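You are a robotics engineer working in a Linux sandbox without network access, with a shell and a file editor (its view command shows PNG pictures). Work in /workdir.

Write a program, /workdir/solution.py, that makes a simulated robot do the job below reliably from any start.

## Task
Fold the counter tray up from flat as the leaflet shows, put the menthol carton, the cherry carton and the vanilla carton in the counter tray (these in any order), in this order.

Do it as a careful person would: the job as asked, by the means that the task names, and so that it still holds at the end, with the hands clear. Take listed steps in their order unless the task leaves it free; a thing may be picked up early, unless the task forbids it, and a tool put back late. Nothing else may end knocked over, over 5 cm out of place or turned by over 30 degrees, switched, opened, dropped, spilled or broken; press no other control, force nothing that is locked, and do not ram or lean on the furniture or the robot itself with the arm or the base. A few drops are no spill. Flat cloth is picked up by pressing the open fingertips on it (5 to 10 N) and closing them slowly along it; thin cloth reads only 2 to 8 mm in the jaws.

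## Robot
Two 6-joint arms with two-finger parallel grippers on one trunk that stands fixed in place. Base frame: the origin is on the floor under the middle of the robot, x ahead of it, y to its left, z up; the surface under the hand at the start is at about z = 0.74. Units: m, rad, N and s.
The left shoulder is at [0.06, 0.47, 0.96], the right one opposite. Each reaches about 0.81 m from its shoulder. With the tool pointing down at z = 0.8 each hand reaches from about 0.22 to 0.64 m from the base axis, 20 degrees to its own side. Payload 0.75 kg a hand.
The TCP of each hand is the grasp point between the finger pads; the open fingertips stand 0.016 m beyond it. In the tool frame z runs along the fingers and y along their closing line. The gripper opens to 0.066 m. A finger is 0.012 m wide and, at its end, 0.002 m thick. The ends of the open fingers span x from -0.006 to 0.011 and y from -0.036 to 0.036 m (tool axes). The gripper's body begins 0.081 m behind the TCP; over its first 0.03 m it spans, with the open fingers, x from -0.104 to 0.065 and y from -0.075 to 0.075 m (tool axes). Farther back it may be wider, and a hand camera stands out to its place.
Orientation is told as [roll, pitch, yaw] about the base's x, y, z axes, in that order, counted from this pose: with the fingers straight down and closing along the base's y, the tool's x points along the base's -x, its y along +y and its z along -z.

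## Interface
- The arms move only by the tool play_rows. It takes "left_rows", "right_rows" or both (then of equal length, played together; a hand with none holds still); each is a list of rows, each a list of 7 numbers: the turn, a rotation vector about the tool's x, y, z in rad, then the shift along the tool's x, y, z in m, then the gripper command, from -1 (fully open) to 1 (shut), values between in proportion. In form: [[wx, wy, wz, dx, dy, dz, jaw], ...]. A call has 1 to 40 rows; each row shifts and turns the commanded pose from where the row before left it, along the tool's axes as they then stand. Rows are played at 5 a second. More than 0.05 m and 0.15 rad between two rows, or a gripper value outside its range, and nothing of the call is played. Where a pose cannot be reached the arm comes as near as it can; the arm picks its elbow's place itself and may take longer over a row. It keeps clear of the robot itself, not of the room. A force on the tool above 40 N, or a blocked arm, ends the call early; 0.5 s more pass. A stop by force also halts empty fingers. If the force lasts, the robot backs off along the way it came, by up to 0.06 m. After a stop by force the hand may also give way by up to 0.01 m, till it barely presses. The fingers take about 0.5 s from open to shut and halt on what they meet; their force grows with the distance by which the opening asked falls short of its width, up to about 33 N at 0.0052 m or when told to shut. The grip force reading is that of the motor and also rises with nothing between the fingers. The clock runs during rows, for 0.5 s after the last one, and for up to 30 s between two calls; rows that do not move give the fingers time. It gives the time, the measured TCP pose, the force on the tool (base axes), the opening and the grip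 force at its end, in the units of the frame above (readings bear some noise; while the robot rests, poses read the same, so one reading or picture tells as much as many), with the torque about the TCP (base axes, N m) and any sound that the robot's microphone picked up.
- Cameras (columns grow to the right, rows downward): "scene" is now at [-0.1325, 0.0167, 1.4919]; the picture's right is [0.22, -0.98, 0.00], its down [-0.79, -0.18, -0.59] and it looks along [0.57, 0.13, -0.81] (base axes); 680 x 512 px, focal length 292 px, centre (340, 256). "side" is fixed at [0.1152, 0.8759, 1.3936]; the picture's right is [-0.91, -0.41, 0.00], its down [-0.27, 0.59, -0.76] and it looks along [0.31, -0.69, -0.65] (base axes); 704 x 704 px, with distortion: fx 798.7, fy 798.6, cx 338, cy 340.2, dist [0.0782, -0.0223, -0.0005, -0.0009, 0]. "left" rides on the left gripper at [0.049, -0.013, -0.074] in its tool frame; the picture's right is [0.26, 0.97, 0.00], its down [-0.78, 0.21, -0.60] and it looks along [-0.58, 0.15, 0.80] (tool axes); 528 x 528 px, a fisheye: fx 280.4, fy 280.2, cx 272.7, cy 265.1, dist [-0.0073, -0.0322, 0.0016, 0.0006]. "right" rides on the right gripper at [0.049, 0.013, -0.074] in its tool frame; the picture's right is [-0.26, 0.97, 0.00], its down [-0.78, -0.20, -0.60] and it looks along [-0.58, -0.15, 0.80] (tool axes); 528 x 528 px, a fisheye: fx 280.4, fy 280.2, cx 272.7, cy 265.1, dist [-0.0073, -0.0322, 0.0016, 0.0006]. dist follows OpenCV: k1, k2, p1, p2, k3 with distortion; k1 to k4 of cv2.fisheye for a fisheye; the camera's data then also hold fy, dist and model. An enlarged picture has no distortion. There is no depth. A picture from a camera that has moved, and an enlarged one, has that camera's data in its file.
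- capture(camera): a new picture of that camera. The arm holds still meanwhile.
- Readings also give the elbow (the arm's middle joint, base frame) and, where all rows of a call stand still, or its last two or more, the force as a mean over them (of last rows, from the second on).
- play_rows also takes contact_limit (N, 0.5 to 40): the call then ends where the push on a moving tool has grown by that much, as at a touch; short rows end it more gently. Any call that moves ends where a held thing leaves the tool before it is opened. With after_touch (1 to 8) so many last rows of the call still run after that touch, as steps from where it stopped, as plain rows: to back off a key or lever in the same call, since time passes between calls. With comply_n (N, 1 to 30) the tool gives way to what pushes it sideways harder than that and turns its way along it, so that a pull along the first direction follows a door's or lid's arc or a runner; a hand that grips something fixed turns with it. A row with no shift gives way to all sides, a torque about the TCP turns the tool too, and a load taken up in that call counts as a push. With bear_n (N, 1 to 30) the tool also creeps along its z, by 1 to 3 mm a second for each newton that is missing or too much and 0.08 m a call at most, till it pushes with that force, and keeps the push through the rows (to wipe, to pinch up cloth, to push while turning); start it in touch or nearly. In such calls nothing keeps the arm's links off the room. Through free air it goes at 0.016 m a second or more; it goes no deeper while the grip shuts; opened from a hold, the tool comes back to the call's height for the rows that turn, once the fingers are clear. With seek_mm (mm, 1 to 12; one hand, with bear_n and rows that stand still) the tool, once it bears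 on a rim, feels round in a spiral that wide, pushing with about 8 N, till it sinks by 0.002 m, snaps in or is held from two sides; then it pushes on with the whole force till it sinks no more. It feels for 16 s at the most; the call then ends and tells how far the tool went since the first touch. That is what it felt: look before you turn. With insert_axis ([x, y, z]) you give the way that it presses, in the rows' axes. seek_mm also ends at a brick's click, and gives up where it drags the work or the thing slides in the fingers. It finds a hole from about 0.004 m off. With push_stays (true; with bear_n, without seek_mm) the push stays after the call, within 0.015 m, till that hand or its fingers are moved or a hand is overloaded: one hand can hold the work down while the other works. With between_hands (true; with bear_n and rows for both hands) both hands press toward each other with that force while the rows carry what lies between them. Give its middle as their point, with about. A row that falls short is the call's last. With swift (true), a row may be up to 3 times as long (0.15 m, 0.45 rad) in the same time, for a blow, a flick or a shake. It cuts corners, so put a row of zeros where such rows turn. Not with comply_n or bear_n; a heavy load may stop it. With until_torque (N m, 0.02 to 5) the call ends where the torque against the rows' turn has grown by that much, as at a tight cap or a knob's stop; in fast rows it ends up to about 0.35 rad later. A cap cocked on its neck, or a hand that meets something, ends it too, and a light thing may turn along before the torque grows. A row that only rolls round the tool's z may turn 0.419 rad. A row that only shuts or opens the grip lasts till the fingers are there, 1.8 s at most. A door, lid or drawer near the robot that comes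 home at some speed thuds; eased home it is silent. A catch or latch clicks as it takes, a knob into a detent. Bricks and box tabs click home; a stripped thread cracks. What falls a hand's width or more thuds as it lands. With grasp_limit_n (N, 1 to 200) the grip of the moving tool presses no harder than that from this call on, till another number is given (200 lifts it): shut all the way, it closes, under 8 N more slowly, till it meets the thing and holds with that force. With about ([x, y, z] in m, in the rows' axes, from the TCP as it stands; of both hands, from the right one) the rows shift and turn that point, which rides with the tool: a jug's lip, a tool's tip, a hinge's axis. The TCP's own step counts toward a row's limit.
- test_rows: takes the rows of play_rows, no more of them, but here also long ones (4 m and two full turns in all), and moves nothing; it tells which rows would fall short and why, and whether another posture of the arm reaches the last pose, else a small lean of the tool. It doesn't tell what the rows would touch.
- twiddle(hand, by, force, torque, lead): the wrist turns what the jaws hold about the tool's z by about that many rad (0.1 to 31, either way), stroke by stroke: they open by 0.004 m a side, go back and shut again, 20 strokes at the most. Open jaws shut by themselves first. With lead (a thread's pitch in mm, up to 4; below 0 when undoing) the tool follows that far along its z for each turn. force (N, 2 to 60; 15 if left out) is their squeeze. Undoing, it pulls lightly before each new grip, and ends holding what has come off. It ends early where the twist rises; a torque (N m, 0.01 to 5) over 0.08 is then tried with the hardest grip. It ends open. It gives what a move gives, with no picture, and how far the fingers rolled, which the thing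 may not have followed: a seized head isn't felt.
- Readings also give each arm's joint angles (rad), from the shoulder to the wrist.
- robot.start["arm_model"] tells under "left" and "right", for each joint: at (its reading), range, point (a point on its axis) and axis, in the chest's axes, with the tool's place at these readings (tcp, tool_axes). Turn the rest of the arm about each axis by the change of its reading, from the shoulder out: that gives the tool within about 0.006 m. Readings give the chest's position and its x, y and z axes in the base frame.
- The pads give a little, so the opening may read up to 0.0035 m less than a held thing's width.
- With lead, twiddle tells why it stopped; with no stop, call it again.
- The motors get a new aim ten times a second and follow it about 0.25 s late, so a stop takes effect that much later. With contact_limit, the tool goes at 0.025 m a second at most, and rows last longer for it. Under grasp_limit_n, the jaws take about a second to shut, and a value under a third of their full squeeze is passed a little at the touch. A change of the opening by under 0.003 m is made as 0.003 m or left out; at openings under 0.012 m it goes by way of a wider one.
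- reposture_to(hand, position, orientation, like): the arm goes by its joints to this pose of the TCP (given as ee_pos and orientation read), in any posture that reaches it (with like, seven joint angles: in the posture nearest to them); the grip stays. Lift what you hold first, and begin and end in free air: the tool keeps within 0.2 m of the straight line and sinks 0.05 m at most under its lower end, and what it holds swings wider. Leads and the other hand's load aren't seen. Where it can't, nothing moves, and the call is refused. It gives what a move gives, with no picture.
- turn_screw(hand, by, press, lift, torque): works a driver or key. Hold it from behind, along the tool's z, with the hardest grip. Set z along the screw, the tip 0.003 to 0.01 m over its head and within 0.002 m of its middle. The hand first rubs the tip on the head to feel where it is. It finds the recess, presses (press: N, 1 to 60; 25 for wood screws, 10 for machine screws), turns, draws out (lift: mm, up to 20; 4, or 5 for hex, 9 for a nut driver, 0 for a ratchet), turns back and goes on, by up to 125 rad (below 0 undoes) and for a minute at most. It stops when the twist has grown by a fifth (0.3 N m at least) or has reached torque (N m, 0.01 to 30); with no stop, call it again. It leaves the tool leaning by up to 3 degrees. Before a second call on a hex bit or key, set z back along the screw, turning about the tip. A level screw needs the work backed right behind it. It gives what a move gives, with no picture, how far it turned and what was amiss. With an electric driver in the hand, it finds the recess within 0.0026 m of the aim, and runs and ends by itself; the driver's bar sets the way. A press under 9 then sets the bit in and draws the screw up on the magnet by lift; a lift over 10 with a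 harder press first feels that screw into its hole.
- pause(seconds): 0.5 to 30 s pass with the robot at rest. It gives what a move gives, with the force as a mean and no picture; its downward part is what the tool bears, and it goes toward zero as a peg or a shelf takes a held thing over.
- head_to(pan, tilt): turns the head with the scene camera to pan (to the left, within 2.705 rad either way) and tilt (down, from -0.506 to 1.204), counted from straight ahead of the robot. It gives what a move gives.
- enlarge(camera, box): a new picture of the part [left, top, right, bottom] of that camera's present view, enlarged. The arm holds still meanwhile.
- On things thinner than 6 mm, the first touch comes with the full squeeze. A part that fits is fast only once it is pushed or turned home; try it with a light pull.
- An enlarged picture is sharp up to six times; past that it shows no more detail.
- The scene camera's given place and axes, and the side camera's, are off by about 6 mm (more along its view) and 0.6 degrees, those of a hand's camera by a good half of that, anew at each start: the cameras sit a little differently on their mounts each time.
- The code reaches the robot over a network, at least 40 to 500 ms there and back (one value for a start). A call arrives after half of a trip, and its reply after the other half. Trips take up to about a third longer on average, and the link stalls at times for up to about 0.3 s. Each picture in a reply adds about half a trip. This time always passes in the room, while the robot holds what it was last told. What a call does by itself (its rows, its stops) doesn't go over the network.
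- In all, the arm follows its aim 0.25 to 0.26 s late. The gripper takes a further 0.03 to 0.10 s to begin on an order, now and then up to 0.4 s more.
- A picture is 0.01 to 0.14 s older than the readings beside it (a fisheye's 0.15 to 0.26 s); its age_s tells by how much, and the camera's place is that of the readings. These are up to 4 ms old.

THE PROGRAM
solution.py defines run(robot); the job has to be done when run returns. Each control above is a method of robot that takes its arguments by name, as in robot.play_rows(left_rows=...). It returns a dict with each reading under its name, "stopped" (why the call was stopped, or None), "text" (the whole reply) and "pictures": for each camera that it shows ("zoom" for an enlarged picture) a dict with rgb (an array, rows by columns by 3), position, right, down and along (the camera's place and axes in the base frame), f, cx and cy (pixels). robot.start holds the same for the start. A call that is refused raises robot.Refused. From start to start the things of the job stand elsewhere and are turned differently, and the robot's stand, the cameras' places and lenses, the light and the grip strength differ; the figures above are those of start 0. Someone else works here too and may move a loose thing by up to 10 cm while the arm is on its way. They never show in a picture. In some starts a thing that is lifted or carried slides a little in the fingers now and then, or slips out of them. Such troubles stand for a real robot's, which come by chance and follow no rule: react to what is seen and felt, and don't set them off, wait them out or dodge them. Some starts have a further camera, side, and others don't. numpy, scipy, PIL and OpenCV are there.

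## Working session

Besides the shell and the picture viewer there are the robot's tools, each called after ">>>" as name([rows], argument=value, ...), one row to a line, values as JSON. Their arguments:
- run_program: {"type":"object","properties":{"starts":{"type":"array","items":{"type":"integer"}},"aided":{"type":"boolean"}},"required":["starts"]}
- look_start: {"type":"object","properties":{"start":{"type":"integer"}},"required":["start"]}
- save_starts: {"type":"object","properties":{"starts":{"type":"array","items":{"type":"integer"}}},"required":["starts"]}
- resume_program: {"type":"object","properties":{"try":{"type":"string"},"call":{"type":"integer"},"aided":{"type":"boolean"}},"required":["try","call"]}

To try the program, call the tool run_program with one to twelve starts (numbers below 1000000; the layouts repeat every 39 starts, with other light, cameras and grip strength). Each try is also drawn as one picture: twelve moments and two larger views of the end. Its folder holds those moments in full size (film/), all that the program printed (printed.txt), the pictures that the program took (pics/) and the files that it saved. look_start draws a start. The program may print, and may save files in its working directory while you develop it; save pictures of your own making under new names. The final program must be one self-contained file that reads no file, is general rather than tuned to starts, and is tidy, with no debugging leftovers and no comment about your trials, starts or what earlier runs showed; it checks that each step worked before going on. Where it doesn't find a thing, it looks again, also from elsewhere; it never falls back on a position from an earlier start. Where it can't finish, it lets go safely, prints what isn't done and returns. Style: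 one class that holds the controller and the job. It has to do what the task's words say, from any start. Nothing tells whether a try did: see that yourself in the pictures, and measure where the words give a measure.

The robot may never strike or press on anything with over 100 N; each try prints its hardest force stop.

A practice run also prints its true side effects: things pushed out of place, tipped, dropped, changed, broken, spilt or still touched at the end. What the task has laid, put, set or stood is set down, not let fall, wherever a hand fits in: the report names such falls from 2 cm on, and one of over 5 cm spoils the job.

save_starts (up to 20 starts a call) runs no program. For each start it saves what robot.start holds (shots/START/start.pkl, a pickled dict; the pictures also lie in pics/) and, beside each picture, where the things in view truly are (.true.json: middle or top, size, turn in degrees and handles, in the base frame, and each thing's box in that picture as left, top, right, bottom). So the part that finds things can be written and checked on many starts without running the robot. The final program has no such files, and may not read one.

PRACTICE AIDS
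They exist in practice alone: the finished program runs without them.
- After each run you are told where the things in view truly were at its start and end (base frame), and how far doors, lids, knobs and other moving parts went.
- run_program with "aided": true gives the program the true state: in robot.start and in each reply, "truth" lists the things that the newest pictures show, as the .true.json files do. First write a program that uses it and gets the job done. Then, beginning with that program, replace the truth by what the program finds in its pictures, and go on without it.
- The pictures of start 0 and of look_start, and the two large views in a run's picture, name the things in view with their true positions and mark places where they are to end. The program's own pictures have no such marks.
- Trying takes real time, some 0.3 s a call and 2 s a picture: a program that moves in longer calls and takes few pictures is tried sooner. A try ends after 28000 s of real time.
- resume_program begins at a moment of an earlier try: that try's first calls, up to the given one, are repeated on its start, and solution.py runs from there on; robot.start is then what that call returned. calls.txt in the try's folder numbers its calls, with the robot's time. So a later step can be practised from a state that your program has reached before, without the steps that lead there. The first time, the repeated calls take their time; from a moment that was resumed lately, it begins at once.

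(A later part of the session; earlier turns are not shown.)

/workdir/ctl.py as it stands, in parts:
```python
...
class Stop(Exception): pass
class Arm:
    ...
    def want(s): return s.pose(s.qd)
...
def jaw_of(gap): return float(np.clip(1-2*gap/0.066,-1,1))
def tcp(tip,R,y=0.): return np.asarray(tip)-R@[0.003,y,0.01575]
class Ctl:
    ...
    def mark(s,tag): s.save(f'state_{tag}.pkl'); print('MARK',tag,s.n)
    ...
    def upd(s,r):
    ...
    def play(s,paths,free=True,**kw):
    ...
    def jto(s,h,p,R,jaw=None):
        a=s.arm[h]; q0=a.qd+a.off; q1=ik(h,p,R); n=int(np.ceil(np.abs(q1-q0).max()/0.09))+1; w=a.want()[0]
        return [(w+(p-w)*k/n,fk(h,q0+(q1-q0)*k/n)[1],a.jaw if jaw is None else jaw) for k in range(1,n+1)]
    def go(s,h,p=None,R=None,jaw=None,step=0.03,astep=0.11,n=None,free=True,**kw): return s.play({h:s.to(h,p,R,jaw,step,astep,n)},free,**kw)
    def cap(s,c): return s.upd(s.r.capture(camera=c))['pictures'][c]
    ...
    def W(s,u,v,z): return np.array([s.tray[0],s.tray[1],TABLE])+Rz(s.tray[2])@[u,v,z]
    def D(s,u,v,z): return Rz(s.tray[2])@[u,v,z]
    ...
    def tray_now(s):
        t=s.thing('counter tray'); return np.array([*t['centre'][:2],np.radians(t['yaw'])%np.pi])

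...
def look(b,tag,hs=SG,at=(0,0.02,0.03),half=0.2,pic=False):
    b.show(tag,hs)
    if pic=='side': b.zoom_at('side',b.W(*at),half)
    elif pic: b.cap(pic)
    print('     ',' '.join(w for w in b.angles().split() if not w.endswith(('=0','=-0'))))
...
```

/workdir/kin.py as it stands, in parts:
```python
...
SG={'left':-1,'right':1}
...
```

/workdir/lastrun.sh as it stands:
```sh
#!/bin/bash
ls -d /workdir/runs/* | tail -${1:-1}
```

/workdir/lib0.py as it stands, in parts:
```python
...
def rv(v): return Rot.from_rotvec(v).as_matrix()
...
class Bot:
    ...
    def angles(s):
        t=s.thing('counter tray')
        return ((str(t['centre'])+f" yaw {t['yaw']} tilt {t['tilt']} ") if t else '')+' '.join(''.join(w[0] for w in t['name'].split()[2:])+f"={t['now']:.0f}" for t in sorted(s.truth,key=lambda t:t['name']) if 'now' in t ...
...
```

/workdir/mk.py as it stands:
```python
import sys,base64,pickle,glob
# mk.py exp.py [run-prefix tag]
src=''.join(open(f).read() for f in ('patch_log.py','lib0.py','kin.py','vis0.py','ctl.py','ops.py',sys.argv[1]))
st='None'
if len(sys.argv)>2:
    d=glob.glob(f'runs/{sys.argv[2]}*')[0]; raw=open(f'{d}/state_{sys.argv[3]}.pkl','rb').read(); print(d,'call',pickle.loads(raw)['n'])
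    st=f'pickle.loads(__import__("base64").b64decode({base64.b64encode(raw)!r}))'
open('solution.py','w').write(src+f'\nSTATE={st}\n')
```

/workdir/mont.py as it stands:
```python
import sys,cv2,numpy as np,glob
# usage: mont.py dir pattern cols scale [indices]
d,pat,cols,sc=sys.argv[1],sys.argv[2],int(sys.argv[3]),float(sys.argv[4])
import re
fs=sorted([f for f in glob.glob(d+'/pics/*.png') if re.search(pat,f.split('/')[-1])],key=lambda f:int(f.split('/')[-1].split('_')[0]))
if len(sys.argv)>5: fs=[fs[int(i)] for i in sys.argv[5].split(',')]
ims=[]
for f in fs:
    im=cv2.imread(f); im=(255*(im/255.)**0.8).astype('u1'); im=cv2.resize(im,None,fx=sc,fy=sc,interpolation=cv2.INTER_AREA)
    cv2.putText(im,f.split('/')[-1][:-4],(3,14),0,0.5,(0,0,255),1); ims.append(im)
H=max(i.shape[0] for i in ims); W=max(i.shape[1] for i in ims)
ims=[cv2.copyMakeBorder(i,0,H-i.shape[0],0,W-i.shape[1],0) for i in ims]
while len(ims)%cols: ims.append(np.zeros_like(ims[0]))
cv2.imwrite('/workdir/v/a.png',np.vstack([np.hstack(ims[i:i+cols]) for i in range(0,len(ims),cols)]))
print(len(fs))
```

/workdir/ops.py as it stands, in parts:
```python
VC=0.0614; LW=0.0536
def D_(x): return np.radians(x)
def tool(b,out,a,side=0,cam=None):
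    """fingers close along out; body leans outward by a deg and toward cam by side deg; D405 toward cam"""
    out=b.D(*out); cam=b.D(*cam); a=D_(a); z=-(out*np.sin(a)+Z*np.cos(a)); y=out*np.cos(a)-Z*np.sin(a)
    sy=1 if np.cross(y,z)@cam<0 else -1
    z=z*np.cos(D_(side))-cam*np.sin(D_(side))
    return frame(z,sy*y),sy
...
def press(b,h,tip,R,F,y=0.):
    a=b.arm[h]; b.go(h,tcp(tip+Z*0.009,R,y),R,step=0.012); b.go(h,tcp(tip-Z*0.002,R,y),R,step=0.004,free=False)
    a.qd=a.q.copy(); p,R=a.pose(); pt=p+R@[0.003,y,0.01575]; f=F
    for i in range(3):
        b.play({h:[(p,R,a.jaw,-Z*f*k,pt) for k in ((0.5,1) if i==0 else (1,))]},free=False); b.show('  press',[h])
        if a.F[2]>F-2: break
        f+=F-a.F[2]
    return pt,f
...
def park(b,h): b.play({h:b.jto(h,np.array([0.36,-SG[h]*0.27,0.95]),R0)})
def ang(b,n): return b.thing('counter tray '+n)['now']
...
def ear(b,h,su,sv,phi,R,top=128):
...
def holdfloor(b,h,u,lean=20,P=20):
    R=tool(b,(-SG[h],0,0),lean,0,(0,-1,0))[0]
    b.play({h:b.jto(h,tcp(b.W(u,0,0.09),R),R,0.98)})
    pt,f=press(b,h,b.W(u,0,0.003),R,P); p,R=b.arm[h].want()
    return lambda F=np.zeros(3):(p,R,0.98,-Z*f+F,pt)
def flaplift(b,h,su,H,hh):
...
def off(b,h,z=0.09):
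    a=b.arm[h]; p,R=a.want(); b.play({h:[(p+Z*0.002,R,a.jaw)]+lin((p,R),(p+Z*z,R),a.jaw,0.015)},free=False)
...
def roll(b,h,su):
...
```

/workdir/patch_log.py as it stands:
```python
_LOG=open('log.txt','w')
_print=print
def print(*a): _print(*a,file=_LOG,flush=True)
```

```bash
cd /workdir
cat > e35.py <<'E'
def job(b):
    b.cap('side'); b.tray=b.tray_now(); h='left'; a=b.arm[h]; u=0.02; hh='right'
    Rh=tool(b,(0,1,0),5,25,(-1,0,0))[0]; R=tool(b,(0,1,0),0,25,(1,0,0))[0]
    def P(ph,r=0.042,F=0):
        d=b.D(0,-np.cos(D_(ph)),np.sin(D_(ph))); n=b.D(0,np.sin(D_(ph)),np.cos(D_(ph))); t=b.W(u,-VC,0.0015)+d*r-n*0.003
        return (tcp(t,R),R,0.98,n*F,t)
    w=P(45,0.048)
    b.play({h:b.jto(h,w[0]+Z*0.05+b.D(0.04,0,0),R,0.98)})
    b.play({hh:b.jto(hh,tcp(b.W(-0.03,0.03,0.09),Rh),Rh,0.98)})
    pt,f=press(b,hh,b.W(-0.03,0.03,0.003),Rh,22)
    b.go(h,w[0],step=0.015); look(b,'in'); p=45; b.mark('in')
    for top,wait in ((120,0),(60,0),(120,20),(60,0),(135,0),(60,0),(135,0),(60,0),(135,20),(60,0),(148,0),(60,0),(148,0),(60,0),(148,0),(60,0),(148,20),(60,20)):
        b.play({h:[P(x,0.042,np.interp(x,[65,125],[0,7])*(top>p)) for x in np.linspace(p,top,int(abs(top-p)/10)+2)[1:]]},free=False); p=top; print(top,a.F,b.angles())
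        if wait: b.upd(b.r.pause(seconds=wait)); print('  waited',a.F,b.angles())
E
python3 mk.py e35.py 047 far
```

```text
runs/047_start33 call 90
```

>>> resume_program(try="047_start33", call=90, aided=true)

```text
start 33: the program ran to its end; ended at 266 s after 30 calls; force stops 0; side effects: ct tray is still touched; picture: runs/054_start33/film.png
truly, at the start (base frame, m): counter tray middle [0.383, 0.014, 0.741], turned 88.0 degrees; menthol carton middle [0.546, 0.413, 0.762], turned -117.0 degrees; counter tray inside top [0.379, 0.014, 0.743], turned 88.0 degrees; cherry carton middle [0.604, -0.29, 0.762], turned 134.0 degrees; vanilla carton middle [0.396, -0.309, 0.762], turned -142.0 degrees; counter tray right wall top middle [0.388, 0.186, 0.741], turned to 0.0 degrees (shut 90.0, open 0.0); counter tray right outer wall middle [0.387, 0.156, 0.741], turned to 0.0 degrees (shut 90.0, open 0.0); counter tray right inner wall middle [0.389, 0.216, 0.741], turned to 0.0 degrees (shut 90.0, open 0.0); counter tray right back ear middle [0.3, 0.156, 0.741], turned to 0.0 degrees (shut 90.0, open 0.0); counter tray right front ear middle [0.474, 0.151, 0.741], turned to 0.0 degrees (shut 90.0, open 0.0); counter tray back wall middle [0.295, 0.016, 0.741], turned to 0.0 degrees (shut 90.0, open 0.0); counter tray front wall middle [0.472, 0.012, 0.741], turned to 0.0 degrees (shut 90.0, open 0.0); counter tray left inner wall middle [0.378, -0.188, 0.741], turned to 0.0 degrees (shut 90.0, open 0.0); counter tray left wall top middle [0.379, -0.158, 0.741], turned to 0.0 degrees (shut 90.0, open 0.0); counter tray left outer wall middle [0.38, -0.129, 0.741], turned to 0.0 degrees (shut 90.0, open 0.0); counter tray left back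 ear middle [0.293, -0.123, 0.741], turned to 0.0 degrees (shut 90.0, open 0.0)
truly, at the end (base frame, m): counter tray middle [0.381, 0.012, 0.741], turned 88.0 degrees; menthol carton middle [0.546, 0.413, 0.762], turned -117.0 degrees; counter tray inside top [0.377, 0.012, 0.743], turned 88.0 degrees; cherry carton middle [0.604, -0.29, 0.762], turned 134.0 degrees; vanilla carton middle [0.396, -0.309, 0.762], turned -142.0 degrees; counter tray front wall middle [0.445, 0.01, 0.768], turned to 85.5 degrees (shut 90.0, open 0.0); counter tray back wall middle [0.309, 0.014, 0.766], turned to 65.7 degrees (shut 90.0, open 0.0); counter tray left back ear middle [0.305, -0.125, 0.764], turned to -0.1 degrees (shut 90.0, open 0.0); counter tray left outer wall middle [0.377, -0.13, 0.742], turned to 0.1 degrees (shut 90.0, open 0.0); counter tray right front ear middle [0.453, 0.149, 0.766], turned to -7.9 degrees (shut 90.0, open 0.0); counter tray left wall top middle [0.376, -0.16, 0.742], turned to -0.1 degrees (shut 90.0, open 0.0); counter tray left front ear middle [0.444, -0.129, 0.766], turned to -7.9 degrees (shut 90.0, open 0.0); counter tray right outer wall middle [0.386, 0.154, 0.742], turned to 0.1 degrees (shut 90.0, open 0.0); counter tray left inner wall middle [0.375, -0.19, 0.742], turned to -0.0 degrees (shut 90.0, open 0.0); counter tray right wall top middle [0.387, 0.184, 0.742], turned to -0.1 degrees (shut 90.0, open 0.0); counter tray right back ear middle [0.314, 0.154, 0.764], turned to -0.1 degrees (shut 90.0, open 0.0)
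truly, parts that move: counter tray right wall top turns from 90 (shut) to 0 (open) degrees: 0 at the start, -0.1 to 0 on the way, -0.1 at the end; counter tray right outer wall turns from 90 (shut) to 0 (open) degrees: 0 at the start, 0 to 0.5 on the way, 0.1 at the end; counter tray right inner wall turns from 90 (shut) to 0 (open) degrees: 0 at the start, 0 to 0 on the way, -0 at the end; counter tray right back ear turns from 90 (shut) to 0 (open) degrees: 0 at the start, -0.1 to 0 on the way, -0.1 at the end; counter tray right front ear turns from 90 (shut) to 0 (open) degrees: 0 at the start, -20.5 to 0.1 on the way, -7.9 at the end; counter tray back wall turns from 90 (shut) to 0 (open) degrees: 0 at the start, 0 to 65.8 on the way, 65.7 at the end; counter tray front wall turns from 90 (shut) to 0 (open) degrees: 0 at the start, 0 to 143.5 on the way, 85.5 at the end; counter tray left inner wall turns from 90 (shut) to 0 (open) degrees: 0 at the start, 0 to 0 on the way, -0 at the end
```

```bash
cd /workdir; cat $(./lastrun.sh)/log.txt | sed -E 's/ [a-z]+=-?0\b//g' | cut -c1-220
```

```text
  press t=138.7 | r tip=[-26.5  28.5   4.9] e=[ 0.3  0.2 -0.3].1 F=[ 5.6  6.3 13.7].0 18.9
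  press t=139.8 | r tip=[-26.7  28.6   4.9] e=[ 0.3 -0.  -0.3].1 F=[ 4.2  7.7 23.7].0 18.7
in t=141.4 | l tip=[ 20.6 -98.   34.6] e=[0.5 0.6 1.4].4 F=[-8.1  8.2  2.1].0 18.7 | r tip=[-26.8  28.7   4.8] e=[ 0.2 -0.1 -0.4].1 F=[ 2.8  4.9 22.3].0 19.2
      [0.385, 0.013, 0.741] yaw 88.0 tilt 0 bw=66 fw=64
MARK in 98
120 [12.4 -5.4 -0.1] [0.384, 0.013, 0.741] yaw 88.0 tilt 0 bw=66 fw=127
60 [-6.7  5.7  4.6] [0.384, 0.013, 0.741] yaw 88.0 tilt 0 bw=66 fw=68
120 [11.2 -5.7 -0.2] [0.384, 0.013, 0.741] yaw 88.0 tilt 0 bw=66 fw=127
  waited [ 6.5 -3.6 -0.2] [0.383, 0.012, 0.741] yaw 88.0 tilt 0 bw=66 fw=126
60 [-6.8  7.1  4.6] [0.383, 0.012, 0.741] yaw 88.0 tilt 0 bw=66 fw=72
135 [13.3 -7.3  0.6] [0.383, 0.012, 0.741] yaw 88.0 tilt 0 bw=66 fw=135 lfe=-1 rfe=-1
60 [-8.9  8.   1.7] [0.383, 0.012, 0.741] yaw 88.0 tilt 0 bw=66 fw=80 lfe=-1 rfe=-1
135 [14.3 -7.3 -0.2] [0.383, 0.012, 0.741] yaw 88.0 tilt 0 bw=66 fw=136 lfe=-2 rfe=-2
60 [-9.   7.1  3.2] [0.383, 0.012, 0.741] yaw 88.0 tilt 0 bw=66 fw=80 lfe=-1 rfe=-1
135 [13.  -6.3  0.3] [0.383, 0.012, 0.741] yaw 88.0 tilt 0 bw=66 fw=136 lfe=-2 rfe=-2
  waited [ 6.1 -1.8 -0.4] [0.382, 0.012, 0.741] yaw 88.0 tilt 0 bw=66 fw=136 lfe=-3 rfe=-3
60 [-9.4  7.3  2.5] [0.382, 0.012, 0.741] yaw 88.0 tilt 0 bw=66 fw=81 lfe=-1 rfe=-1
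148 [ 9.3 -2.6 11.6] [0.382, 0.012, 0.741] yaw 88.0 tilt 0 bw=66 fw=140 lfe=-9 rfe=-9
60 [-8.8  7.4  2. ] [0.382, 0.012, 0.741] yaw 88.0 tilt 0 bw=66 fw=82 lfe=-1 rfe=-1
148 [10.7 -5.   8.6] [0.382, 0.012, 0.741] yaw 88.0 tilt 0 bw=66 fw=140 lfe=-10 rfe=-10
60 [-9.   7.5  1.8] [0.382, 0.012, 0.741] yaw 88.0 tilt 0 bw=66 fw=82 lfe=-1 rfe=-1
148 [ 9.5 -3.7 12. ] [0.382, 0.012, 0.741] yaw 88.0 tilt 0 bw=66 fw=140 lfe=-8 rfe=-8
60 [-9.5  7.6  1. ] [0.382, 0.012, 0.741] yaw 88.0 tilt 0 bw=66 fw=82 lfe=-1 rfe=-1
148 [10.3 -4.3 11. ] [0.382, 0.012, 0.741] yaw 88.0 tilt 0 bw=66 fw=139 lfe=-8 rfe=-8
  waited [ 5.2 -0.4  8.8] [0.381, 0.012, 0.741] yaw 88.0 tilt 0 bw=66 fw=144 lfe=-20 rfe=-20
60 [-8.6  7.   1.2] [0.381, 0.012, 0.741] yaw 88.0 tilt 0 bw=66 fw=86 lfe=-8 rfe=-8
  waited [-2.8  2.1  0.8] [0.381, 0.012, 0.741] yaw 88.0 tilt 0 bw=66 fw=86 lfe=-8 rfe=-8
```

```bash
cd /workdir
cat >> ops.py <<'E'
def crease(b,h,hh,sv,n=3,top=150):
    s=-SG[h]; a=b.arm[h]; u=s*0.02
    Rh=tool(b,(0,-sv,0),5,25,(-s,0,0))[0]; R=tool(b,(0,1,0),0,25,(s,0,0))[0]
    def P(ph,r=0.042,F=0):
        d=b.D(0,sv*np.cos(D_(ph)),np.sin(D_(ph))); n=b.D(0,-sv*np.sin(D_(ph)),np.cos(D_(ph))); t=b.W(u,sv*VC,0.0015)+d*r-n*0.003
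        return (tcp(t,R),R,0.98,n*F,t)
    w=P(45,0.048)
    b.play({h:b.jto(h,w[0]+Z*0.05+b.D(s*0.04,0,0),R,0.98)})
    b.play({hh:b.jto(hh,tcp(b.W(-s*0.03,-sv*0.03,0.09),Rh),Rh,0.98)})
    pt,f=press(b,hh,b.W(-s*0.03,-sv*0.03,0.003),Rh,22)
    b.go(h,w[0],step=0.015); p=45
    for top in (top,60)*n:
        b.play({h:[P(x,0.042,np.interp(x,[65,125],[0,7])*(top>p)) for x in np.linspace(p,top,int(abs(top-p)/10)+2)[1:]]},free=False); p=top; look(b,f'to {top}',[h])
    b.go(h,a.want()[0]+Z*0.06+b.D(s*0.04,0,0),step=0.015); off(b,hh)
E
cat > e36.py <<'E'
def job(b):
    b.cap('side'); b.tray=b.tray_now(); crease(b,'left','right',-1); crease(b,'left','right',1); b.mark('walls')
    b.cap('side'); b.tray=b.tray_now(); park(b,'left'); H=holdfloor(b,'right',-0.04); R=tool(b,(1,0,0),20,0,(0,-1,0))[0]
    ear(b,'left',1,1,ang(b,'back wall'),R); ear(b,'left',1,-1,82,R); b.mark('ears'); b.cap('side'); b.tray=b.tray_now()
    flaplift(b,'left',1,H,'right'); b.mark('flap')
E
python3 mk.py e36.py 047 far
```

```text
runs/047_start33 call 90
```

>>> resume_program(try="047_start33", call=90, aided=true)

```text
start 33: the program ran to its end; ended at 258 s after 72 calls; force stops 0; side effects: ct tray is still touched; picture: runs/055_start33/film.png
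truly, at the start (base frame, m): counter tray middle [0.383, 0.014, 0.741], turned 88.0 degrees; menthol carton middle [0.546, 0.413, 0.762], turned -117.0 degrees; counter tray inside top [0.379, 0.014, 0.743], turned 88.0 degrees; cherry carton middle [0.604, -0.29, 0.762], turned 134.0 degrees; vanilla carton middle [0.396, -0.309, 0.762], turned -142.0 degrees; counter tray right wall top middle [0.388, 0.186, 0.741], turned to 0.0 degrees (shut 90.0, open 0.0); counter tray right outer wall middle [0.387, 0.156, 0.741], turned to 0.0 degrees (shut 90.0, open 0.0); counter tray right inner wall middle [0.389, 0.216, 0.741], turned to 0.0 degrees (shut 90.0, open 0.0); counter tray right back ear middle [0.3, 0.156, 0.741], turned to 0.0 degrees (shut 90.0, open 0.0); counter tray right front ear middle [0.474, 0.151, 0.741], turned to 0.0 degrees (shut 90.0, open 0.0); counter tray back wall middle [0.295, 0.016, 0.741], turned to 0.0 degrees (shut 90.0, open 0.0); counter tray front wall middle [0.472, 0.012, 0.741], turned to 0.0 degrees (shut 90.0, open 0.0); counter tray left inner wall middle [0.378, -0.188, 0.741], turned to 0.0 degrees (shut 90.0, open 0.0); counter tray left wall top middle [0.379, -0.158, 0.741], turned to 0.0 degrees (shut 90.0, open 0.0); counter tray left outer wall middle [0.38, -0.129, 0.741], turned to 0.0 degrees (shut 90.0, open 0.0); counter tray left back ear middle [0.293, -0.123, 0.741], turned to 0.0 degrees (shut 90.0, open 0.0)
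truly, at the end (base frame, m): counter tray middle [0.384, 0.011, 0.741], turned 88.0 degrees; menthol carton middle [0.546, 0.413, 0.762], turned -117.0 degrees; counter tray inside top [0.38, 0.011, 0.743], turned 88.0 degrees; cherry carton middle [0.604, -0.29, 0.762], turned 134.0 degrees; vanilla carton middle [0.396, -0.309, 0.762], turned -142.0 degrees; counter tray front wall middle [0.451, 0.008, 0.768], turned to 78.3 degrees (shut 90.0, open 0.0); counter tray back wall middle [0.318, 0.014, 0.768], turned to 80.2 degrees (shut 90.0, open 0.0); counter tray left outer wall middle [0.378, -0.131, 0.742], turned to 0.1 degrees (shut 90.0, open 0.0); counter tray left front ear middle [0.445, -0.131, 0.766], turned to -0.7 degrees (shut 90.0, open 0.0); counter tray left back ear middle [0.309, -0.126, 0.766], turned to -7.3 degrees (shut 90.0, open 0.0); counter tray right inner wall middle [0.392, 0.212, 0.742], turned to -1.5 degrees (shut 90.0, open 0.0); counter tray left wall top middle [0.377, -0.161, 0.742], turned to -0.0 degrees (shut 90.0, open 0.0); counter tray right wall top middle [0.391, 0.183, 0.742], turned to 1.2 degrees (shut 90.0, open 0.0); counter tray right front ear middle [0.431, 0.133, 0.771], turned to 65.1 degrees (shut 90.0, open 0.0); counter tray right back ear middle [0.347, 0.136, 0.771], turned to 65.7 degrees (shut 90.0, open 0.0); counter tray right outer wall middle [0.39, 0.153, 0.742], turned to 0.2 degrees (shut 90.0, open 0.0)
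truly, parts that move: counter tray right wall top turns from 90 (shut) to 0 (open) degrees: 0 at the start, -0.1 to 9.8 on the way, 1.2 at the end; counter tray right outer wall turns from 90 (shut) to 0 (open) degrees: 0 at the start, 0 to 5.7 on the way, 0.2 at the end; counter tray right inner wall turns from 90 (shut) to 0 (open) degrees: 0 at the start, -1.6 to 9.2 on the way, -1.5 at the end; counter tray right back ear turns from 90 (shut) to 0 (open) degrees: 0 at the start, -18.2 to 129.4 on the way, 65.7 at the end; counter tray right front ear turns from 90 (shut) to 0 (open) degrees: 0 at the start, -9.4 to 129 on the way, 65.1 at the end; counter tray back wall turns from 90 (shut) to 0 (open) degrees: 0 at the start, 0 to 143.9 on the way, 80.2 at the end; counter tray front wall turns from 90 (shut) to 0 (open) degrees: 0 at the start, 0 to 140.1 on the way, 78.3 at the end; counter tray left inner wall turns from 90 (shut) to 0 (open) degrees: 0 at the start, 0 to 0 on the way, -0 at the end
```

```bash
cd /workdir; cat $(./lastrun.sh)/log.txt | cut -c1-130; python3 mont.py $(./lastrun.sh)/pics zoom 4 0.5
```

```text
  press t=138.7 | r tip=[-27.   28.4   5.1] e=[ 0.7  0.5 -0.2] a=0.2 F=[ 6.3  7.6 13.2] g=0.0 18.7
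  press t=139.6 | r tip=[-27.3  28.4   5. ] e=[ 0.7  0.2 -0.3] a=0.5 F=[ 9.7 11.5 22.2] g=0.0 18.6
to 150 t=144.1 | l tip=[ 17.5 -33.3  33.1] e=[ 6.5 -2.5  7.8] a=1.4 F=[11.3 -3.1 11.7] g=0.0 18.5
      [0.385, 0.013, 0.741] yaw 88.0 tilt 0 bw=66 fw=140 lfe=-9 rfe=-9
to 60 t=146.7 | l tip=[ 19.1 -88.   41.2] e=[ 2.8 -0.9  4.8] a=0.7 F=[-7.2  6.6  4.4] g=0.0 18.8
      [0.385, 0.013, 0.741] yaw 88.0 tilt 0 bw=66 fw=74 lfe=-1 rfe=-1
to 150 t=149.4 | l tip=[ 16.6 -32.6  33.5] e=[ 5.8 -3.4  8.2] a=1.1 F=[ 9.  -1.8 11.3] g=0.0 19.5
      [0.385, 0.013, 0.741] yaw 88.0 tilt 0 bw=66 fw=140 lfe=-9 rfe=-9
to 60 t=152.1 | l tip=[ 19.9 -84.7  35.9] e=[-0.3 -0.1 -0.4] a=0.3 F=[-8.5  6.7  2.1] g=0.0 17.9
      [0.384, 0.013, 0.741] yaw 88.0 tilt 0 bw=66 fw=81 lfe=-1 rfe=-1
to 150 t=154.7 | l tip=[ 16.6 -31.9  33.2] e=[ 5.  -3.4  7.9] a=1.3 F=[ 9.5 -2.1 11.3] g=0.0 19.3
      [0.384, 0.013, 0.741] yaw 88.0 tilt 0 bw=66 fw=140 lfe=-9 rfe=-9
to 60 t=157.4 | l tip=[ 20.6 -84.8  35.7] e=[-0.2  0.6 -0.7] a=0.1 F=[-9.1  7.1  1.3] g=0.0 18.8
      [0.384, 0.013, 0.741] yaw 88.0 tilt 0 bw=66 fw=82 lfe=-1 rfe=-1
  press t=170.0 | r tip=[-29.2 -33.1   4.7] e=[ 0.3  0.3 -0.3] a=0.5 F=[ 6.6  7.  17.4] g=0.0 18.5
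  press t=170.8 | r tip=[-29.1 -33.1   4.7] e=[ 0.3  0.3 -0.3] a=0.5 F=[ 5.   5.2 19.1] g=0.0 19.1
  press t=171.7 | r tip=[-29.1 -33.1   4.7] e=[ 0.3  0.3 -0.4] a=0.5 F=[ 4.4  4.1 21. ] g=0.0 18.2
to 150 t=176.2 | l tip=[17.7 30.7 30.7] e=[-4.1 -2.1  5.6] a=0.5 F=[-15.8  10.6  15.4] g=0.0 18.2
      [0.385, 0.013, 0.741] yaw 88.0 tilt 0 bw=142 fw=78 lbe=-12 lfe=-1 rbe=-12 rfe=-1
to 60 t=178.9 | l tip=[17.7 84.7 41.5] e=[ 0.2 -2.3  5.1] a=0.6 F=[ 4.3 -6.  -0.1] g=0.0 18.6
      [0.385, 0.013, 0.741] yaw 88.0 tilt 0 bw=74 fw=78 lbe=-4 lfe=-1 rbe=-4 rfe=-1
to 150 t=181.6 | l tip=[19.3 29.1 30.5] e=[-2.5 -0.5  5.4] a=0.5 F=[-14.3   9.8  14.9] g=0.0 18.5
      [0.385, 0.013, 0.741] yaw 88.0 tilt 0 bw=143 fw=78 lbe=-16 lfe=-1 rbe=-16 rfe=-1
to 60 t=184.3 | l tip=[19.5 84.5 37.5] e=[ 0.5 -0.5  1.1] a=0.2 F=[ 4.6 -6.9 -3.5] g=0.0 18.7
      [0.385, 0.013, 0.741] yaw 88.0 tilt 0 bw=78 fw=78 lbe=-5 lfe=-1 rbe=-5 rfe=-1
to 150 t=186.9 | l tip=[19.7 28.3 29.7] e=[-1.7 -0.2  4.6] a=0.3 F=[-16.8  13.5  15.4] g=0.0 18.5
      [0.385, 0.012, 0.741] yaw 88.0 tilt 0 bw=144 fw=78 lbe=-18 lfe=-1 rbe=-18 rfe=-1
to 60 t=189.6 | l tip=[19.4 84.5 37.8] e=[ 0.5 -0.5  1.4] a=0.2 F=[ 5.1 -6.3 -2.3] g=0.0 18.3
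      [0.385, 0.012, 0.741] yaw 88.0 tilt 0 bw=80 fw=78 lbe=-7 lfe=-1 rbe=-7 rfe=-1
MARK walls 122
  press t=206.7 | r tip=[-39.4  -0.7   2.9] e=[ 0.2  0.1 -0.4] a=0.3 F=[ 5.5  4.9 16.3] g=0.0 19.0
  press t=207.6 | r tip=[-39.4  -0.7   2.8] e=[ 0.2  0.1 -0.5] a=0.4 F=[ 5.9  6.4 19.7] g=0.0 18.7
ear 45 t=213.2 | l tip=[148.2  47.6  34.3] e=[-1.7  0.4 -1.5] a=0.2 F=[-6.8  4.6  2.3] g=0.0 18.4
      [0.384, 0.011, 0.741] yaw 88.0 tilt 0 bw=87 fw=78 lbe=-7 lfe=-1 rbe=36 rfe=-1
ear 90 t=215.1 | l tip=[117.9  27.2  36.2] e=[ 0.   0.9 -1.8] a=0.3 F=[-4.9  6.1  2.4] g=0.0 18.7
      [0.384, 0.011, 0.741] yaw 88.0 tilt 0 bw=87 fw=78 lbe=-7 lfe=-1 rbe=84 rfe=-1
ear 128 t=216.9 | l tip=[94.3 31.7 36. ] e=[ 0.3  1.7 -0.7] a=0.1 F=[-5.1  5.9  4. ] g=0.0 18.9
      [0.384, 0.011, 0.741] yaw 88.0 tilt 0 bw=86 fw=78 lbe=-7 lfe=-1 rbe=129 rfe=-1
ear done t=219.6 | l tip=[143.2  38.1  86. ] e=[ 0.6 -0.1 -0.9] a=0.3 F=[-0.9 -1.3 -6. ] g=0.0 18.5
      [0.384, 0.011, 0.741] yaw 88.0 tilt 0 bw=80 fw=78 lbe=-7 lfe=-1 rbe=66 rfe=-1
ear 45 t=225.1 | l tip=[147.2 -46.2  35.5] e=[ 1.9 -0.3  0.5] a=0.4 F=[ 9.2 -5.7 -3.7] g=0.0 18.7
      [0.384, 0.011, 0.741] yaw 88.0 tilt 0 bw=80 fw=86 lbe=-7 lfe=-1 rbe=66 rfe=39
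ear 90 t=227.0 | l tip=[117.9 -28.1  37.7] e=[2.1 0.9 0.9] a=0.3 F=[-5.8  5.6  1.7] g=0.0 18.6
      [0.384, 0.011, 0.741] yaw 88.0 tilt 0 bw=80 fw=85 lbe=-7 lfe=-1 rbe=66 rfe=84
ear 128 t=228.9 | l tip=[ 95.1 -31.2  36.7] e=[1.8 0.9 1. ] a=0.2 F=[-5.7  7.6  2.5] g=0.0 18.5
      [0.384, 0.011, 0.741] yaw 88.0 tilt 0 bw=80 fw=85 lbe=-7 lfe=-1 rbe=66 rfe=129
ear done t=231.6 | l tip=[142.4 -38.7  85.5] e=[ 1.7 -0.1 -0.4] a=0.2 F=[-0.3  1.1 -4.6] g=0.0 19.0
      [0.384, 0.011, 0.741] yaw 88.0 tilt 0 bw=80 fw=78 lbe=-7 lfe=-1 rbe=66 rfe=65
MARK ears 143
beside t=236.8 | l tip=[210.6   0.3   4.9] e=[-0.3 -0.7  3.4] a=0.3 F=[-9.   6.6 12.8] g=40.5 1.2
      [0.384, 0.011, 0.741] yaw 88.0 tilt 0 bw=80 fw=78 lbe=-7 lfe=-1 rbe=66 rfe=65
push t=238.3 | l tip=[204.4   0.6   5. ] e=[-0.6  0.1 -0.1] a=0.5 F=[-3.4  9.6  5.9] g=41.3 3.1
      [0.384, 0.011, 0.741] yaw 88.0 tilt 0 bw=80 fw=78 lbe=-7 lfe=-1 rbe=66 rfe=65
lift 15 t=240.2 | l tip=[199.6   0.1  33.5] e=[-0.2 -1.   0.4] a=0.4 F=[-0.7  7.3 -4.3] g=41.3 3.0
      [0.384, 0.011, 0.741] yaw 88.0 tilt 0 bw=80 fw=78 lbe=-7 lfe=-1 rbe=66 rfe=65 riw=9 row=6 rwt=10
lift 32 t=242.1 | l tip=[180.6   2.2  63.7] e=[-2.6 -7.1  1.3] a=1.3 F=[-0.5  0.3 -4.6] g=40.0 0.0
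      [0.384, 0.011, 0.741] yaw 88.0 tilt 0 bw=80 fw=78 lbe=-7 lfe=-1 rbe=66 rfe=65 riw=-2 rwt=1
lift 14 t=244.0 | l tip=[195.    1.7  31.4] e=[-2.  -5.9  0.1] a=0.8 F=[ 0.7 -0.8  3.3] g=40.0 0.0
      [0.384, 0.011, 0.741] yaw 88.0 tilt 0 bw=80 fw=78 lbe=-7 lfe=-1 rbe=66 rfe=65 riw=-2 rwt=1
rest t=245.3 | l tip=[210.3  -1.5  29.5] e=[ 1.5 -0.4  0.1] a=0.4 F=[ 6.  -4.7 -5.3] g=40.0 0.0
      [0.384, 0.011, 0.741] yaw 88.0 tilt 0 bw=80 fw=78 lbe=-7 lfe=-1 rbe=66 rfe=65 riw=-2 rwt=1
under t=246.5 | l tip=[202.1   0.1  14.9] e=[-0.   0.3 -0.6] a=0.5 F=[-4.9  4.   2.9] g=40.0 0.1
      [0.384, 0.011, 0.741] yaw 88.0 tilt 0 bw=80 fw=78 lbe=-7 lfe=-1 rbe=66 rfe=65 riw=-2 rwt=1
lift 35 t=248.4 | l tip=[173.9   1.7  58.3] e=[-1.8 -4.3  1.8] a=0.9 F=[-0.2  0.8 -4.3] g=40.0 0.2
      [0.384, 0.011, 0.741] yaw 88.0 tilt 0 bw=80 fw=78 lbe=-7 lfe=-1 rbe=66 rfe=65 riw=-2 rwt=1
lift 60 t=250.3 | l tip=[140.9  -0.4  83.6] e=[ 0.2 -2.2  1. ] a=0.4 F=[-6.1  5.6 -0.3] g=40.0 0.0
      [0.384, 0.011, 0.741] yaw 88.0 tilt 0 bw=80 fw=78 lbe=-7 lfe=-1 rbe=66 rfe=65 riw=-2 rwt=1
lift 85 t=252.4 | l tip=[99.5  0.4 92.9] e=[-0.6 -2.2  1.6] a=0.5 F=[-6.5  7.4  0.2] g=40.0 0.0
      [0.384, 0.011, 0.741] yaw 88.0 tilt 0 bw=80 fw=78 lbe=-7 lfe=-1 rbe=66 rfe=65 riw=-2 rwt=1
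lift 100 t=254.2 | l tip=[71.8  0.2 90.9] e=[-0.5 -1.8  0.9] a=0.6 F=[-5.9  7.3  0.8] g=40.0 0.1
      [0.384, 0.011, 0.741] yaw 88.0 tilt 0 bw=80 fw=78 lbe=-7 lfe=-1 rbe=66 rfe=65 rwt=1
let go t=257.4 | l tip=[191.4  -1.3 112.8] e=[ 1.2 -0.3 -0.4] a=0.3 F=[ 5.6 -4.9 -2.7] g=40.0 0.2
      [0.384, 0.011, 0.741] yaw 88.0 tilt 0 bw=80 fw=78 lbe=-7 lfe=-1 rbe=66 rfe=65 riw=-2 rwt=1
MARK flap 162Traceback (most recent call last):
  File "/workdir/mont.py", line 11, in <module>
    H=max(i.shape[0] for i in ims); W=max(i.shape[1] for i in ims)
ValueError: max() iterable argument is empty
```

View /workdir/v/a.png

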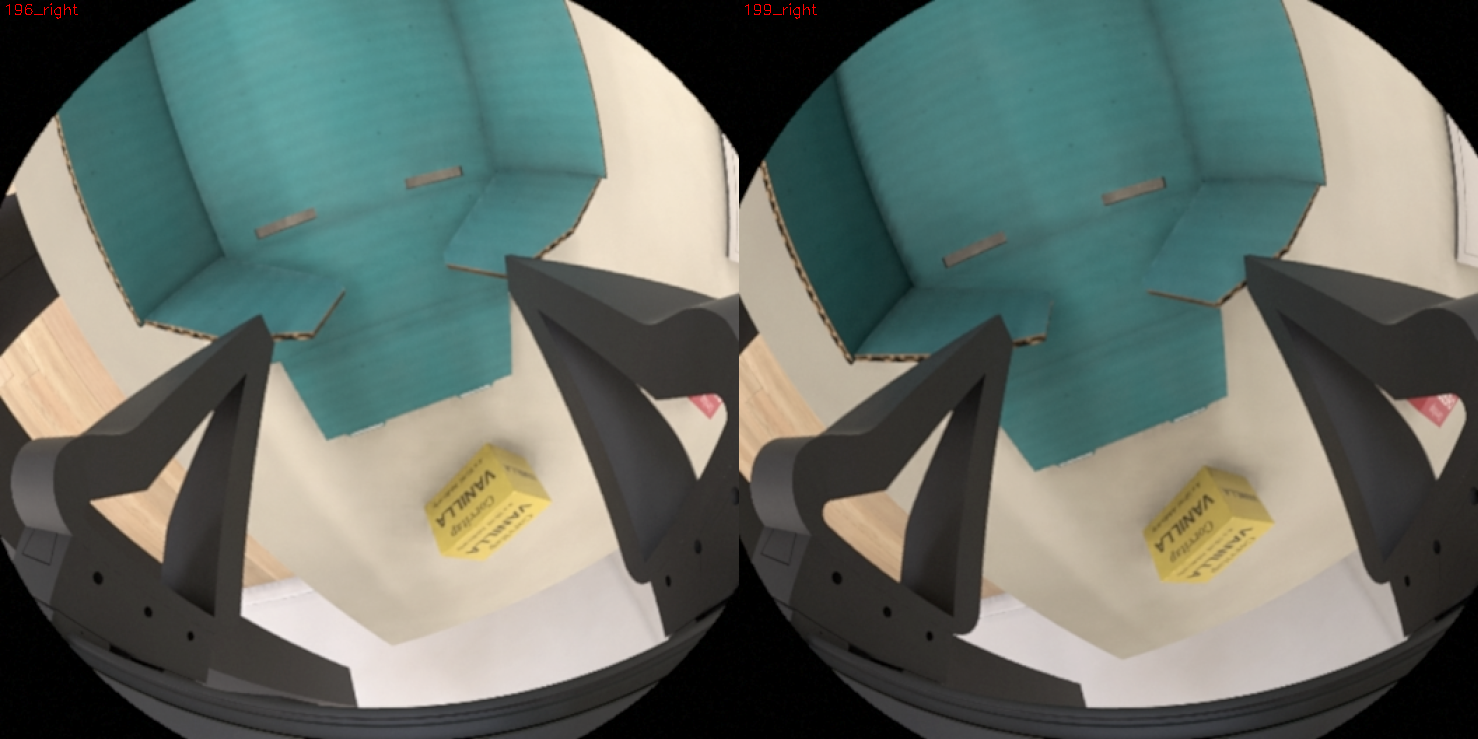

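```bash
cd /workdir
ls runs/055_start33/pics | head -5; cat mont.py; cat >> ops.py <<'E'
def need(ok,why):
    if not ok: raise Stop(why)
def holdwall(b,h,u,lean=20):
    s=-SG[h]; a=b.arm[h]; T=lambda al:tool(b,(0,1,0),al,-lean,(-s,0,0))[0]; j=jaw_of(0.035)
    b.play({h:b.jto(h,tcp(b.W(u,0.068,0.09),T(0)),T(0),j)}); b.go(h,tcp(b.W(u,VC+0.002,0.022),T(0)),step=0.015)
    b.play({h:[(tcp(b.W(u,VC,0.02),T(0)),T(0),jaw_of(g)) for g in (.025,.015,.005,0,0,0)]},free=False); look(b,'wall held',[h])
    def H(F=0,tilt=0,P=np.zeros(3)):
        Q=rv(b.D(D_(tilt),0,0)); t=b.W(u,-VC,0)+Q@b.D(0,2*VC,0.02); R=T(-tilt*0.7); return (tcp(t,R),R,1,-Z*F+P,t)
    return H
def flapup(b,h,su,H,hh):
    a=b.arm[h]; out=(su,0,0); cam=(0,-1,0); g=0.04; sy=tool(b,out,0,0,cam)[1]; T=lambda al:tool(b,out,al,0,cam)[0]; jw=jaw_of(g); I=np.interp
    def P(t,al,F=np.zeros(3)): return (tcp(t,T(al),sy*g/2),T(al),jw,F,t)
    b.play({hh:[H(0,x) for x in (0,4,8,12,15)]},free=False); look(b,'tilted',[hh],pic='side')
    b.play({h:b.jto(h,*P(b.W(su*0.245,0.015,0.07),38)[:3])}); b.go(h,P(b.W(su*0.24,0.015,0.006),38)[0],step=0.015); b.go(h,P(b.W(su*0.216,0.015,0.006),38)[0],step=0.01); look(b,'under',[h],pic='side')
    dirv=lambda x:b.D(su*np.cos(D_(x)),0,np.sin(D_(x)))
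    def A(x): return P(b.W(su*0.1175,I(x,[10,50],[.015,0]),0)+dirv(x)*I(x,[3,12,40,70],[.098,.095,.088,.08]),I(x,[3,45,90],[38,38,8]),1.5*dirv(x+90))
    b.play({h:[A(x) for x in (4,5,6,7,8,8)],hh:[H(f,x) for f,x in ((0,12),(0,8),(0,4),(2,0),(8,0),(13,0))]},free=False); look(b,'down',pic='side'); p=8
    for x in (35,65,92):
        b.play({h:[A(y) for y in np.linspace(p,x,6)[1:]]},free=False); p=x; look(b,f'lift {x}',[h],pic='side' if x>60 else 0); need(ang(b,('right' if su>0 else 'left')+' outer wall')>x/3,'flap slipped')
    b.play({h:[A(y) for y in np.linspace(p,30,8)[1:]]},free=False); b.go(h,a.want()[0]+dirv(45)*0.05); look(b,'let go',[h],pic='side')
E
cat > e37.py <<'E'
def job(b):
    b.cap('side'); b.tray=b.tray_now(); park(b,'left'); off(b,'right'); H=holdwall(b,'right',-0.06); b.mark('held')
    flapup(b,'left',1,H,'right'); b.mark('flap'); roll(b,'left',1)
E
python3 mk.py e37.py 055 ears
```

```text
115_zoom.json
115_zoom.png
116_side.json
116_side.png
155_side.json
import sys,cv2,numpy as np,glob
# usage: mont.py dir pattern cols scale [indices]
d,pat,cols,sc=sys.argv[1],sys.argv[2],int(sys.argv[3]),float(sys.argv[4])
import re
fs=sorted([f for f in glob.glob(d+'/pics/*.png') if re.search(pat,f.split('/')[-1])],key=lambda f:int(f.split('/')[-1].split('_')[0]))
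if len(sys.argv)>5: fs=[fs[int(i)] for i in sys.argv[5].split(',')]
ims=[]
for f in fs:
    im=cv2.imread(f); im=(255*(im/255.)**0.8).astype('u1'); im=cv2.resize(im,None,fx=sc,fy=sc,interpolation=cv2.INTER_AREA)
    cv2.putText(im,f.split('/')[-1][:-4],(3,14),0,0.5,(0,0,255),1); ims.append(im)
H=max(i.shape[0] for i in ims); W=max(i.shape[1] for i in ims)
ims=[cv2.copyMakeBorder(i,0,H-i.shape[0],0,W-i.shape[1],0) for i in ims]
while len(ims)%cols: ims.append(np.zeros_like(ims[0]))
cv2.imwrite('/workdir/v/a.png',np.vstack([np.hstack(ims[i:i+cols]) for i in range(0,len(ims),cols)]))
print(len(fs))
runs/055_start33 call 143
```

>>> resume_program(try="055_start33", call=143, aided=true)

```text
start 33: the program ran to its end; ended at 259 s after 17 calls; force stops 0; side effects: ct tray back is still touched; ct tray right inner is still touched; picture: runs/056_start33/film.png
truly, at the start (base frame, m): counter tray middle [0.383, 0.014, 0.741], turned 88.0 degrees; menthol carton middle [0.546, 0.413, 0.762], turned -117.0 degrees; counter tray inside top [0.379, 0.014, 0.743], turned 88.0 degrees; cherry carton middle [0.604, -0.29, 0.762], turned 134.0 degrees; vanilla carton middle [0.396, -0.309, 0.762], turned -142.0 degrees; counter tray right wall top middle [0.388, 0.186, 0.741], turned to 0.0 degrees (shut 90.0, open 0.0); counter tray right outer wall middle [0.387, 0.156, 0.741], turned to 0.0 degrees (shut 90.0, open 0.0); counter tray right inner wall middle [0.389, 0.216, 0.741], turned to 0.0 degrees (shut 90.0, open 0.0); counter tray right back ear middle [0.3, 0.156, 0.741], turned to 0.0 degrees (shut 90.0, open 0.0); counter tray right front ear middle [0.474, 0.151, 0.741], turned to 0.0 degrees (shut 90.0, open 0.0); counter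 tray back wall middle [0.295, 0.016, 0.741], turned to 0.0 degrees (shut 90.0, open 0.0); counter tray front wall middle [0.472, 0.012, 0.741], turned to 0.0 degrees (shut 90.0, open 0.0); counter tray left inner wall middle [0.378, -0.188, 0.741], turned to 0.0 degrees (shut 90.0, open 0.0); counter tray left wall top middle [0.379, -0.158, 0.741], turned to 0.0 degrees (shut 90.0, open 0.0); counter tray left outer wall middle [0.38, -0.129, 0.741], turned to 0.0 degrees (shut 90.0, open 0.0); counter tray left back ear middle [0.293, -0.123, 0.741], turned to 0.0 degrees (shut 90.0, open 0.0)
truly, at the end (base frame, m): counter tray middle [0.389, 0.006, 0.741], turned 83.0 degrees; menthol carton middle [0.546, 0.413, 0.762], turned -117.0 degrees; counter tray inside top [0.385, 0.006, 0.743], turned 83.0 degrees; cherry carton middle [0.604, -0.29, 0.762], turned 134.0 degrees; vanilla carton middle [0.396, -0.309, 0.762], turned -142.0 degrees; counter tray right inner wall middle [0.408, 0.165, 0.792], turned to 11.5 degrees (shut 90.0, open 0.0); counter tray back wall middle [0.326, 0.013, 0.768], turned to 84.5 degrees (shut 90.0, open 0.0); counter tray right back ear middle [0.365, 0.132, 0.769], turned to 68.1 degrees (shut 90.0, open 0.0); counter tray left back ear middle [0.306, -0.125, 0.766], turned to -7.3 degrees (shut 90.0, open 0.0); counter tray right wall top middle [0.409, 0.17, 0.763], turned to 70.4 degrees (shut 90.0, open 0.0); counter tray right outer wall middle [0.406, 0.146, 0.751], turned to 20.3 degrees (shut 90.0, open 0.0); counter tray right front ear middle [0.446, 0.124, 0.771], turned to 65.0 degrees (shut 90.0, open 0.0); counter tray left outer wall middle [0.373, -0.136, 0.742], turned to 0.1 degrees (shut 90.0, open 0.0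); counter tray left wall top middle [0.369, -0.165, 0.742], turned to -0.0 degrees (shut 90.0, open 0.0); counter tray front wall middle [0.456, -0.002, 0.768], turned to 78.1 degrees (shut 90.0, open 0.0); counter tray left front ear middle [0.44, -0.141, 0.766], turned to -0.7 degrees (shut 90.0, open 0.0)
truly, parts that move: counter tray right wall top turns from 90 (shut) to 0 (open) degrees: 0 at the start, -0.1 to 70.4 on the way, 70.4 at the end; counter tray right outer wall turns from 90 (shut) to 0 (open) degrees: 0 at the start, 0 to 20.3 on the way, 20.3 at the end; counter tray right inner wall turns from 90 (shut) to 0 (open) degrees: 0 at the start, 0 to 13.5 on the way, 11.5 at the end; counter tray right back ear turns from 90 (shut) to 0 (open) degrees: 0 at the start, -18.2 to 129.4 on the way, 68.1 at the end; counter tray right front ear turns from 90 (shut) to 0 (open) degrees: 0 at the start, -9.4 to 129 on the way, 65 at the end; counter tray back wall turns from 90 (shut) to 0 (open) degrees: 0 at the start, 0 to 143.9 on the way, 84.5 at the end; counter tray front wall turns from 90 (shut) to 0 (open) degrees: 0 at the start, 0 to 140.1 on the way, 78.1 at the end; counter tray left inner wall turns from 90 (shut) to 0 (open) degrees: 0 at the start, 0 to 0 on the way, -0 at the end
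```

```bash
cd /workdir; cat $(./lastrun.sh)/log.txt | cut -c1-130; ls $(./lastrun.sh)/pics | tail -30 | tr '\n' ' '
```

```text
wall held t=244.1 | r tip=[-60.6  61.   18.7] e=[ 0.3 -0.6 -1.3] a=0.0 F=[-4.5 -5.3  3.1] g=1.9 23.8
      [0.384, 0.01, 0.742] yaw 87.0 tilt 0 bw=89 fw=78 lbe=-7 lfe=-1 rbe=66 rfe=65
MARK held 149
tilted t=245.8 | r tip=[-61.3  53.1  48.6] e=[-1.1 -1.2 -2.5] a=0.1 F=[-7.2 -6.3  1.9] g=1.9 23.8
      [0.387, 0.01, 0.757] yaw 87.0 tilt 14 bw=86 fw=78 lbe=-7 lfe=-1 rbe=66 rfe=65
under t=252.4 | l tip=[200.1  15.4  17.8] e=[-0.4 -0.  -0.6] a=0.4 F=[-4.5  2.2  3.8] g=40.0 0.1
      [0.388, 0.011, 0.757] yaw 87.0 tilt 14 bw=86 fw=78 lbe=-7 lfe=-1 rbe=66 rfe=65
down t=254.7 | l tip=[196.5  14.6  27. ] e=[ 0.3 -0.6  1.3] a=0.4 F=[ 0.6  1.  -6.1] g=40.2 0.3 | r tip=[-60.7  61.6  18.8] e=[-0.
      [0.385, 0.009, 0.742] yaw 86.0 tilt 0 bw=89 fw=78 lbe=-7 lfe=-1 rbe=66 rfe=65 riw=5 row=8 rwt=6
lift 35 t=256.6 | l tip=[175.2   6.3  63.3] e=[-0.6  0.4 -0.2] a=0.4 F=[-0.3  1.6 -7.3] g=40.5 1.4
      [0.388, 0.007, 0.742] yaw 84.0 tilt 0 bw=86 fw=78 lbe=-7 lfe=-1 rbe=67 rfe=65 riw=14 row=17 rwt=22
lift 65 t=258.3 | l tip=[133.6  -0.6  81.9] e=[ 0.5 -0.1 -0.2] a=0.2 F=[-6.   6.6  0.2] g=40.5 1.0
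      [0.389, 0.006, 0.741] yaw 83.0 tilt 0 bw=84 fw=78 lbe=-7 lfe=-1 rbe=68 rfe=65 riw=12 row=20 rwt=70
STOP flap slipped
180_side.json 180_side.png 188_zoom.json 188_zoom.png 193_zoom.json 193_zoom.png 195_zoom.json 195_zoom.png 198_zoom.json 198_zoom.png 
```

```bash
cd /workdir; python3 mont.py $(./lastrun.sh) zoom 4 0.55
```

```text
4
```

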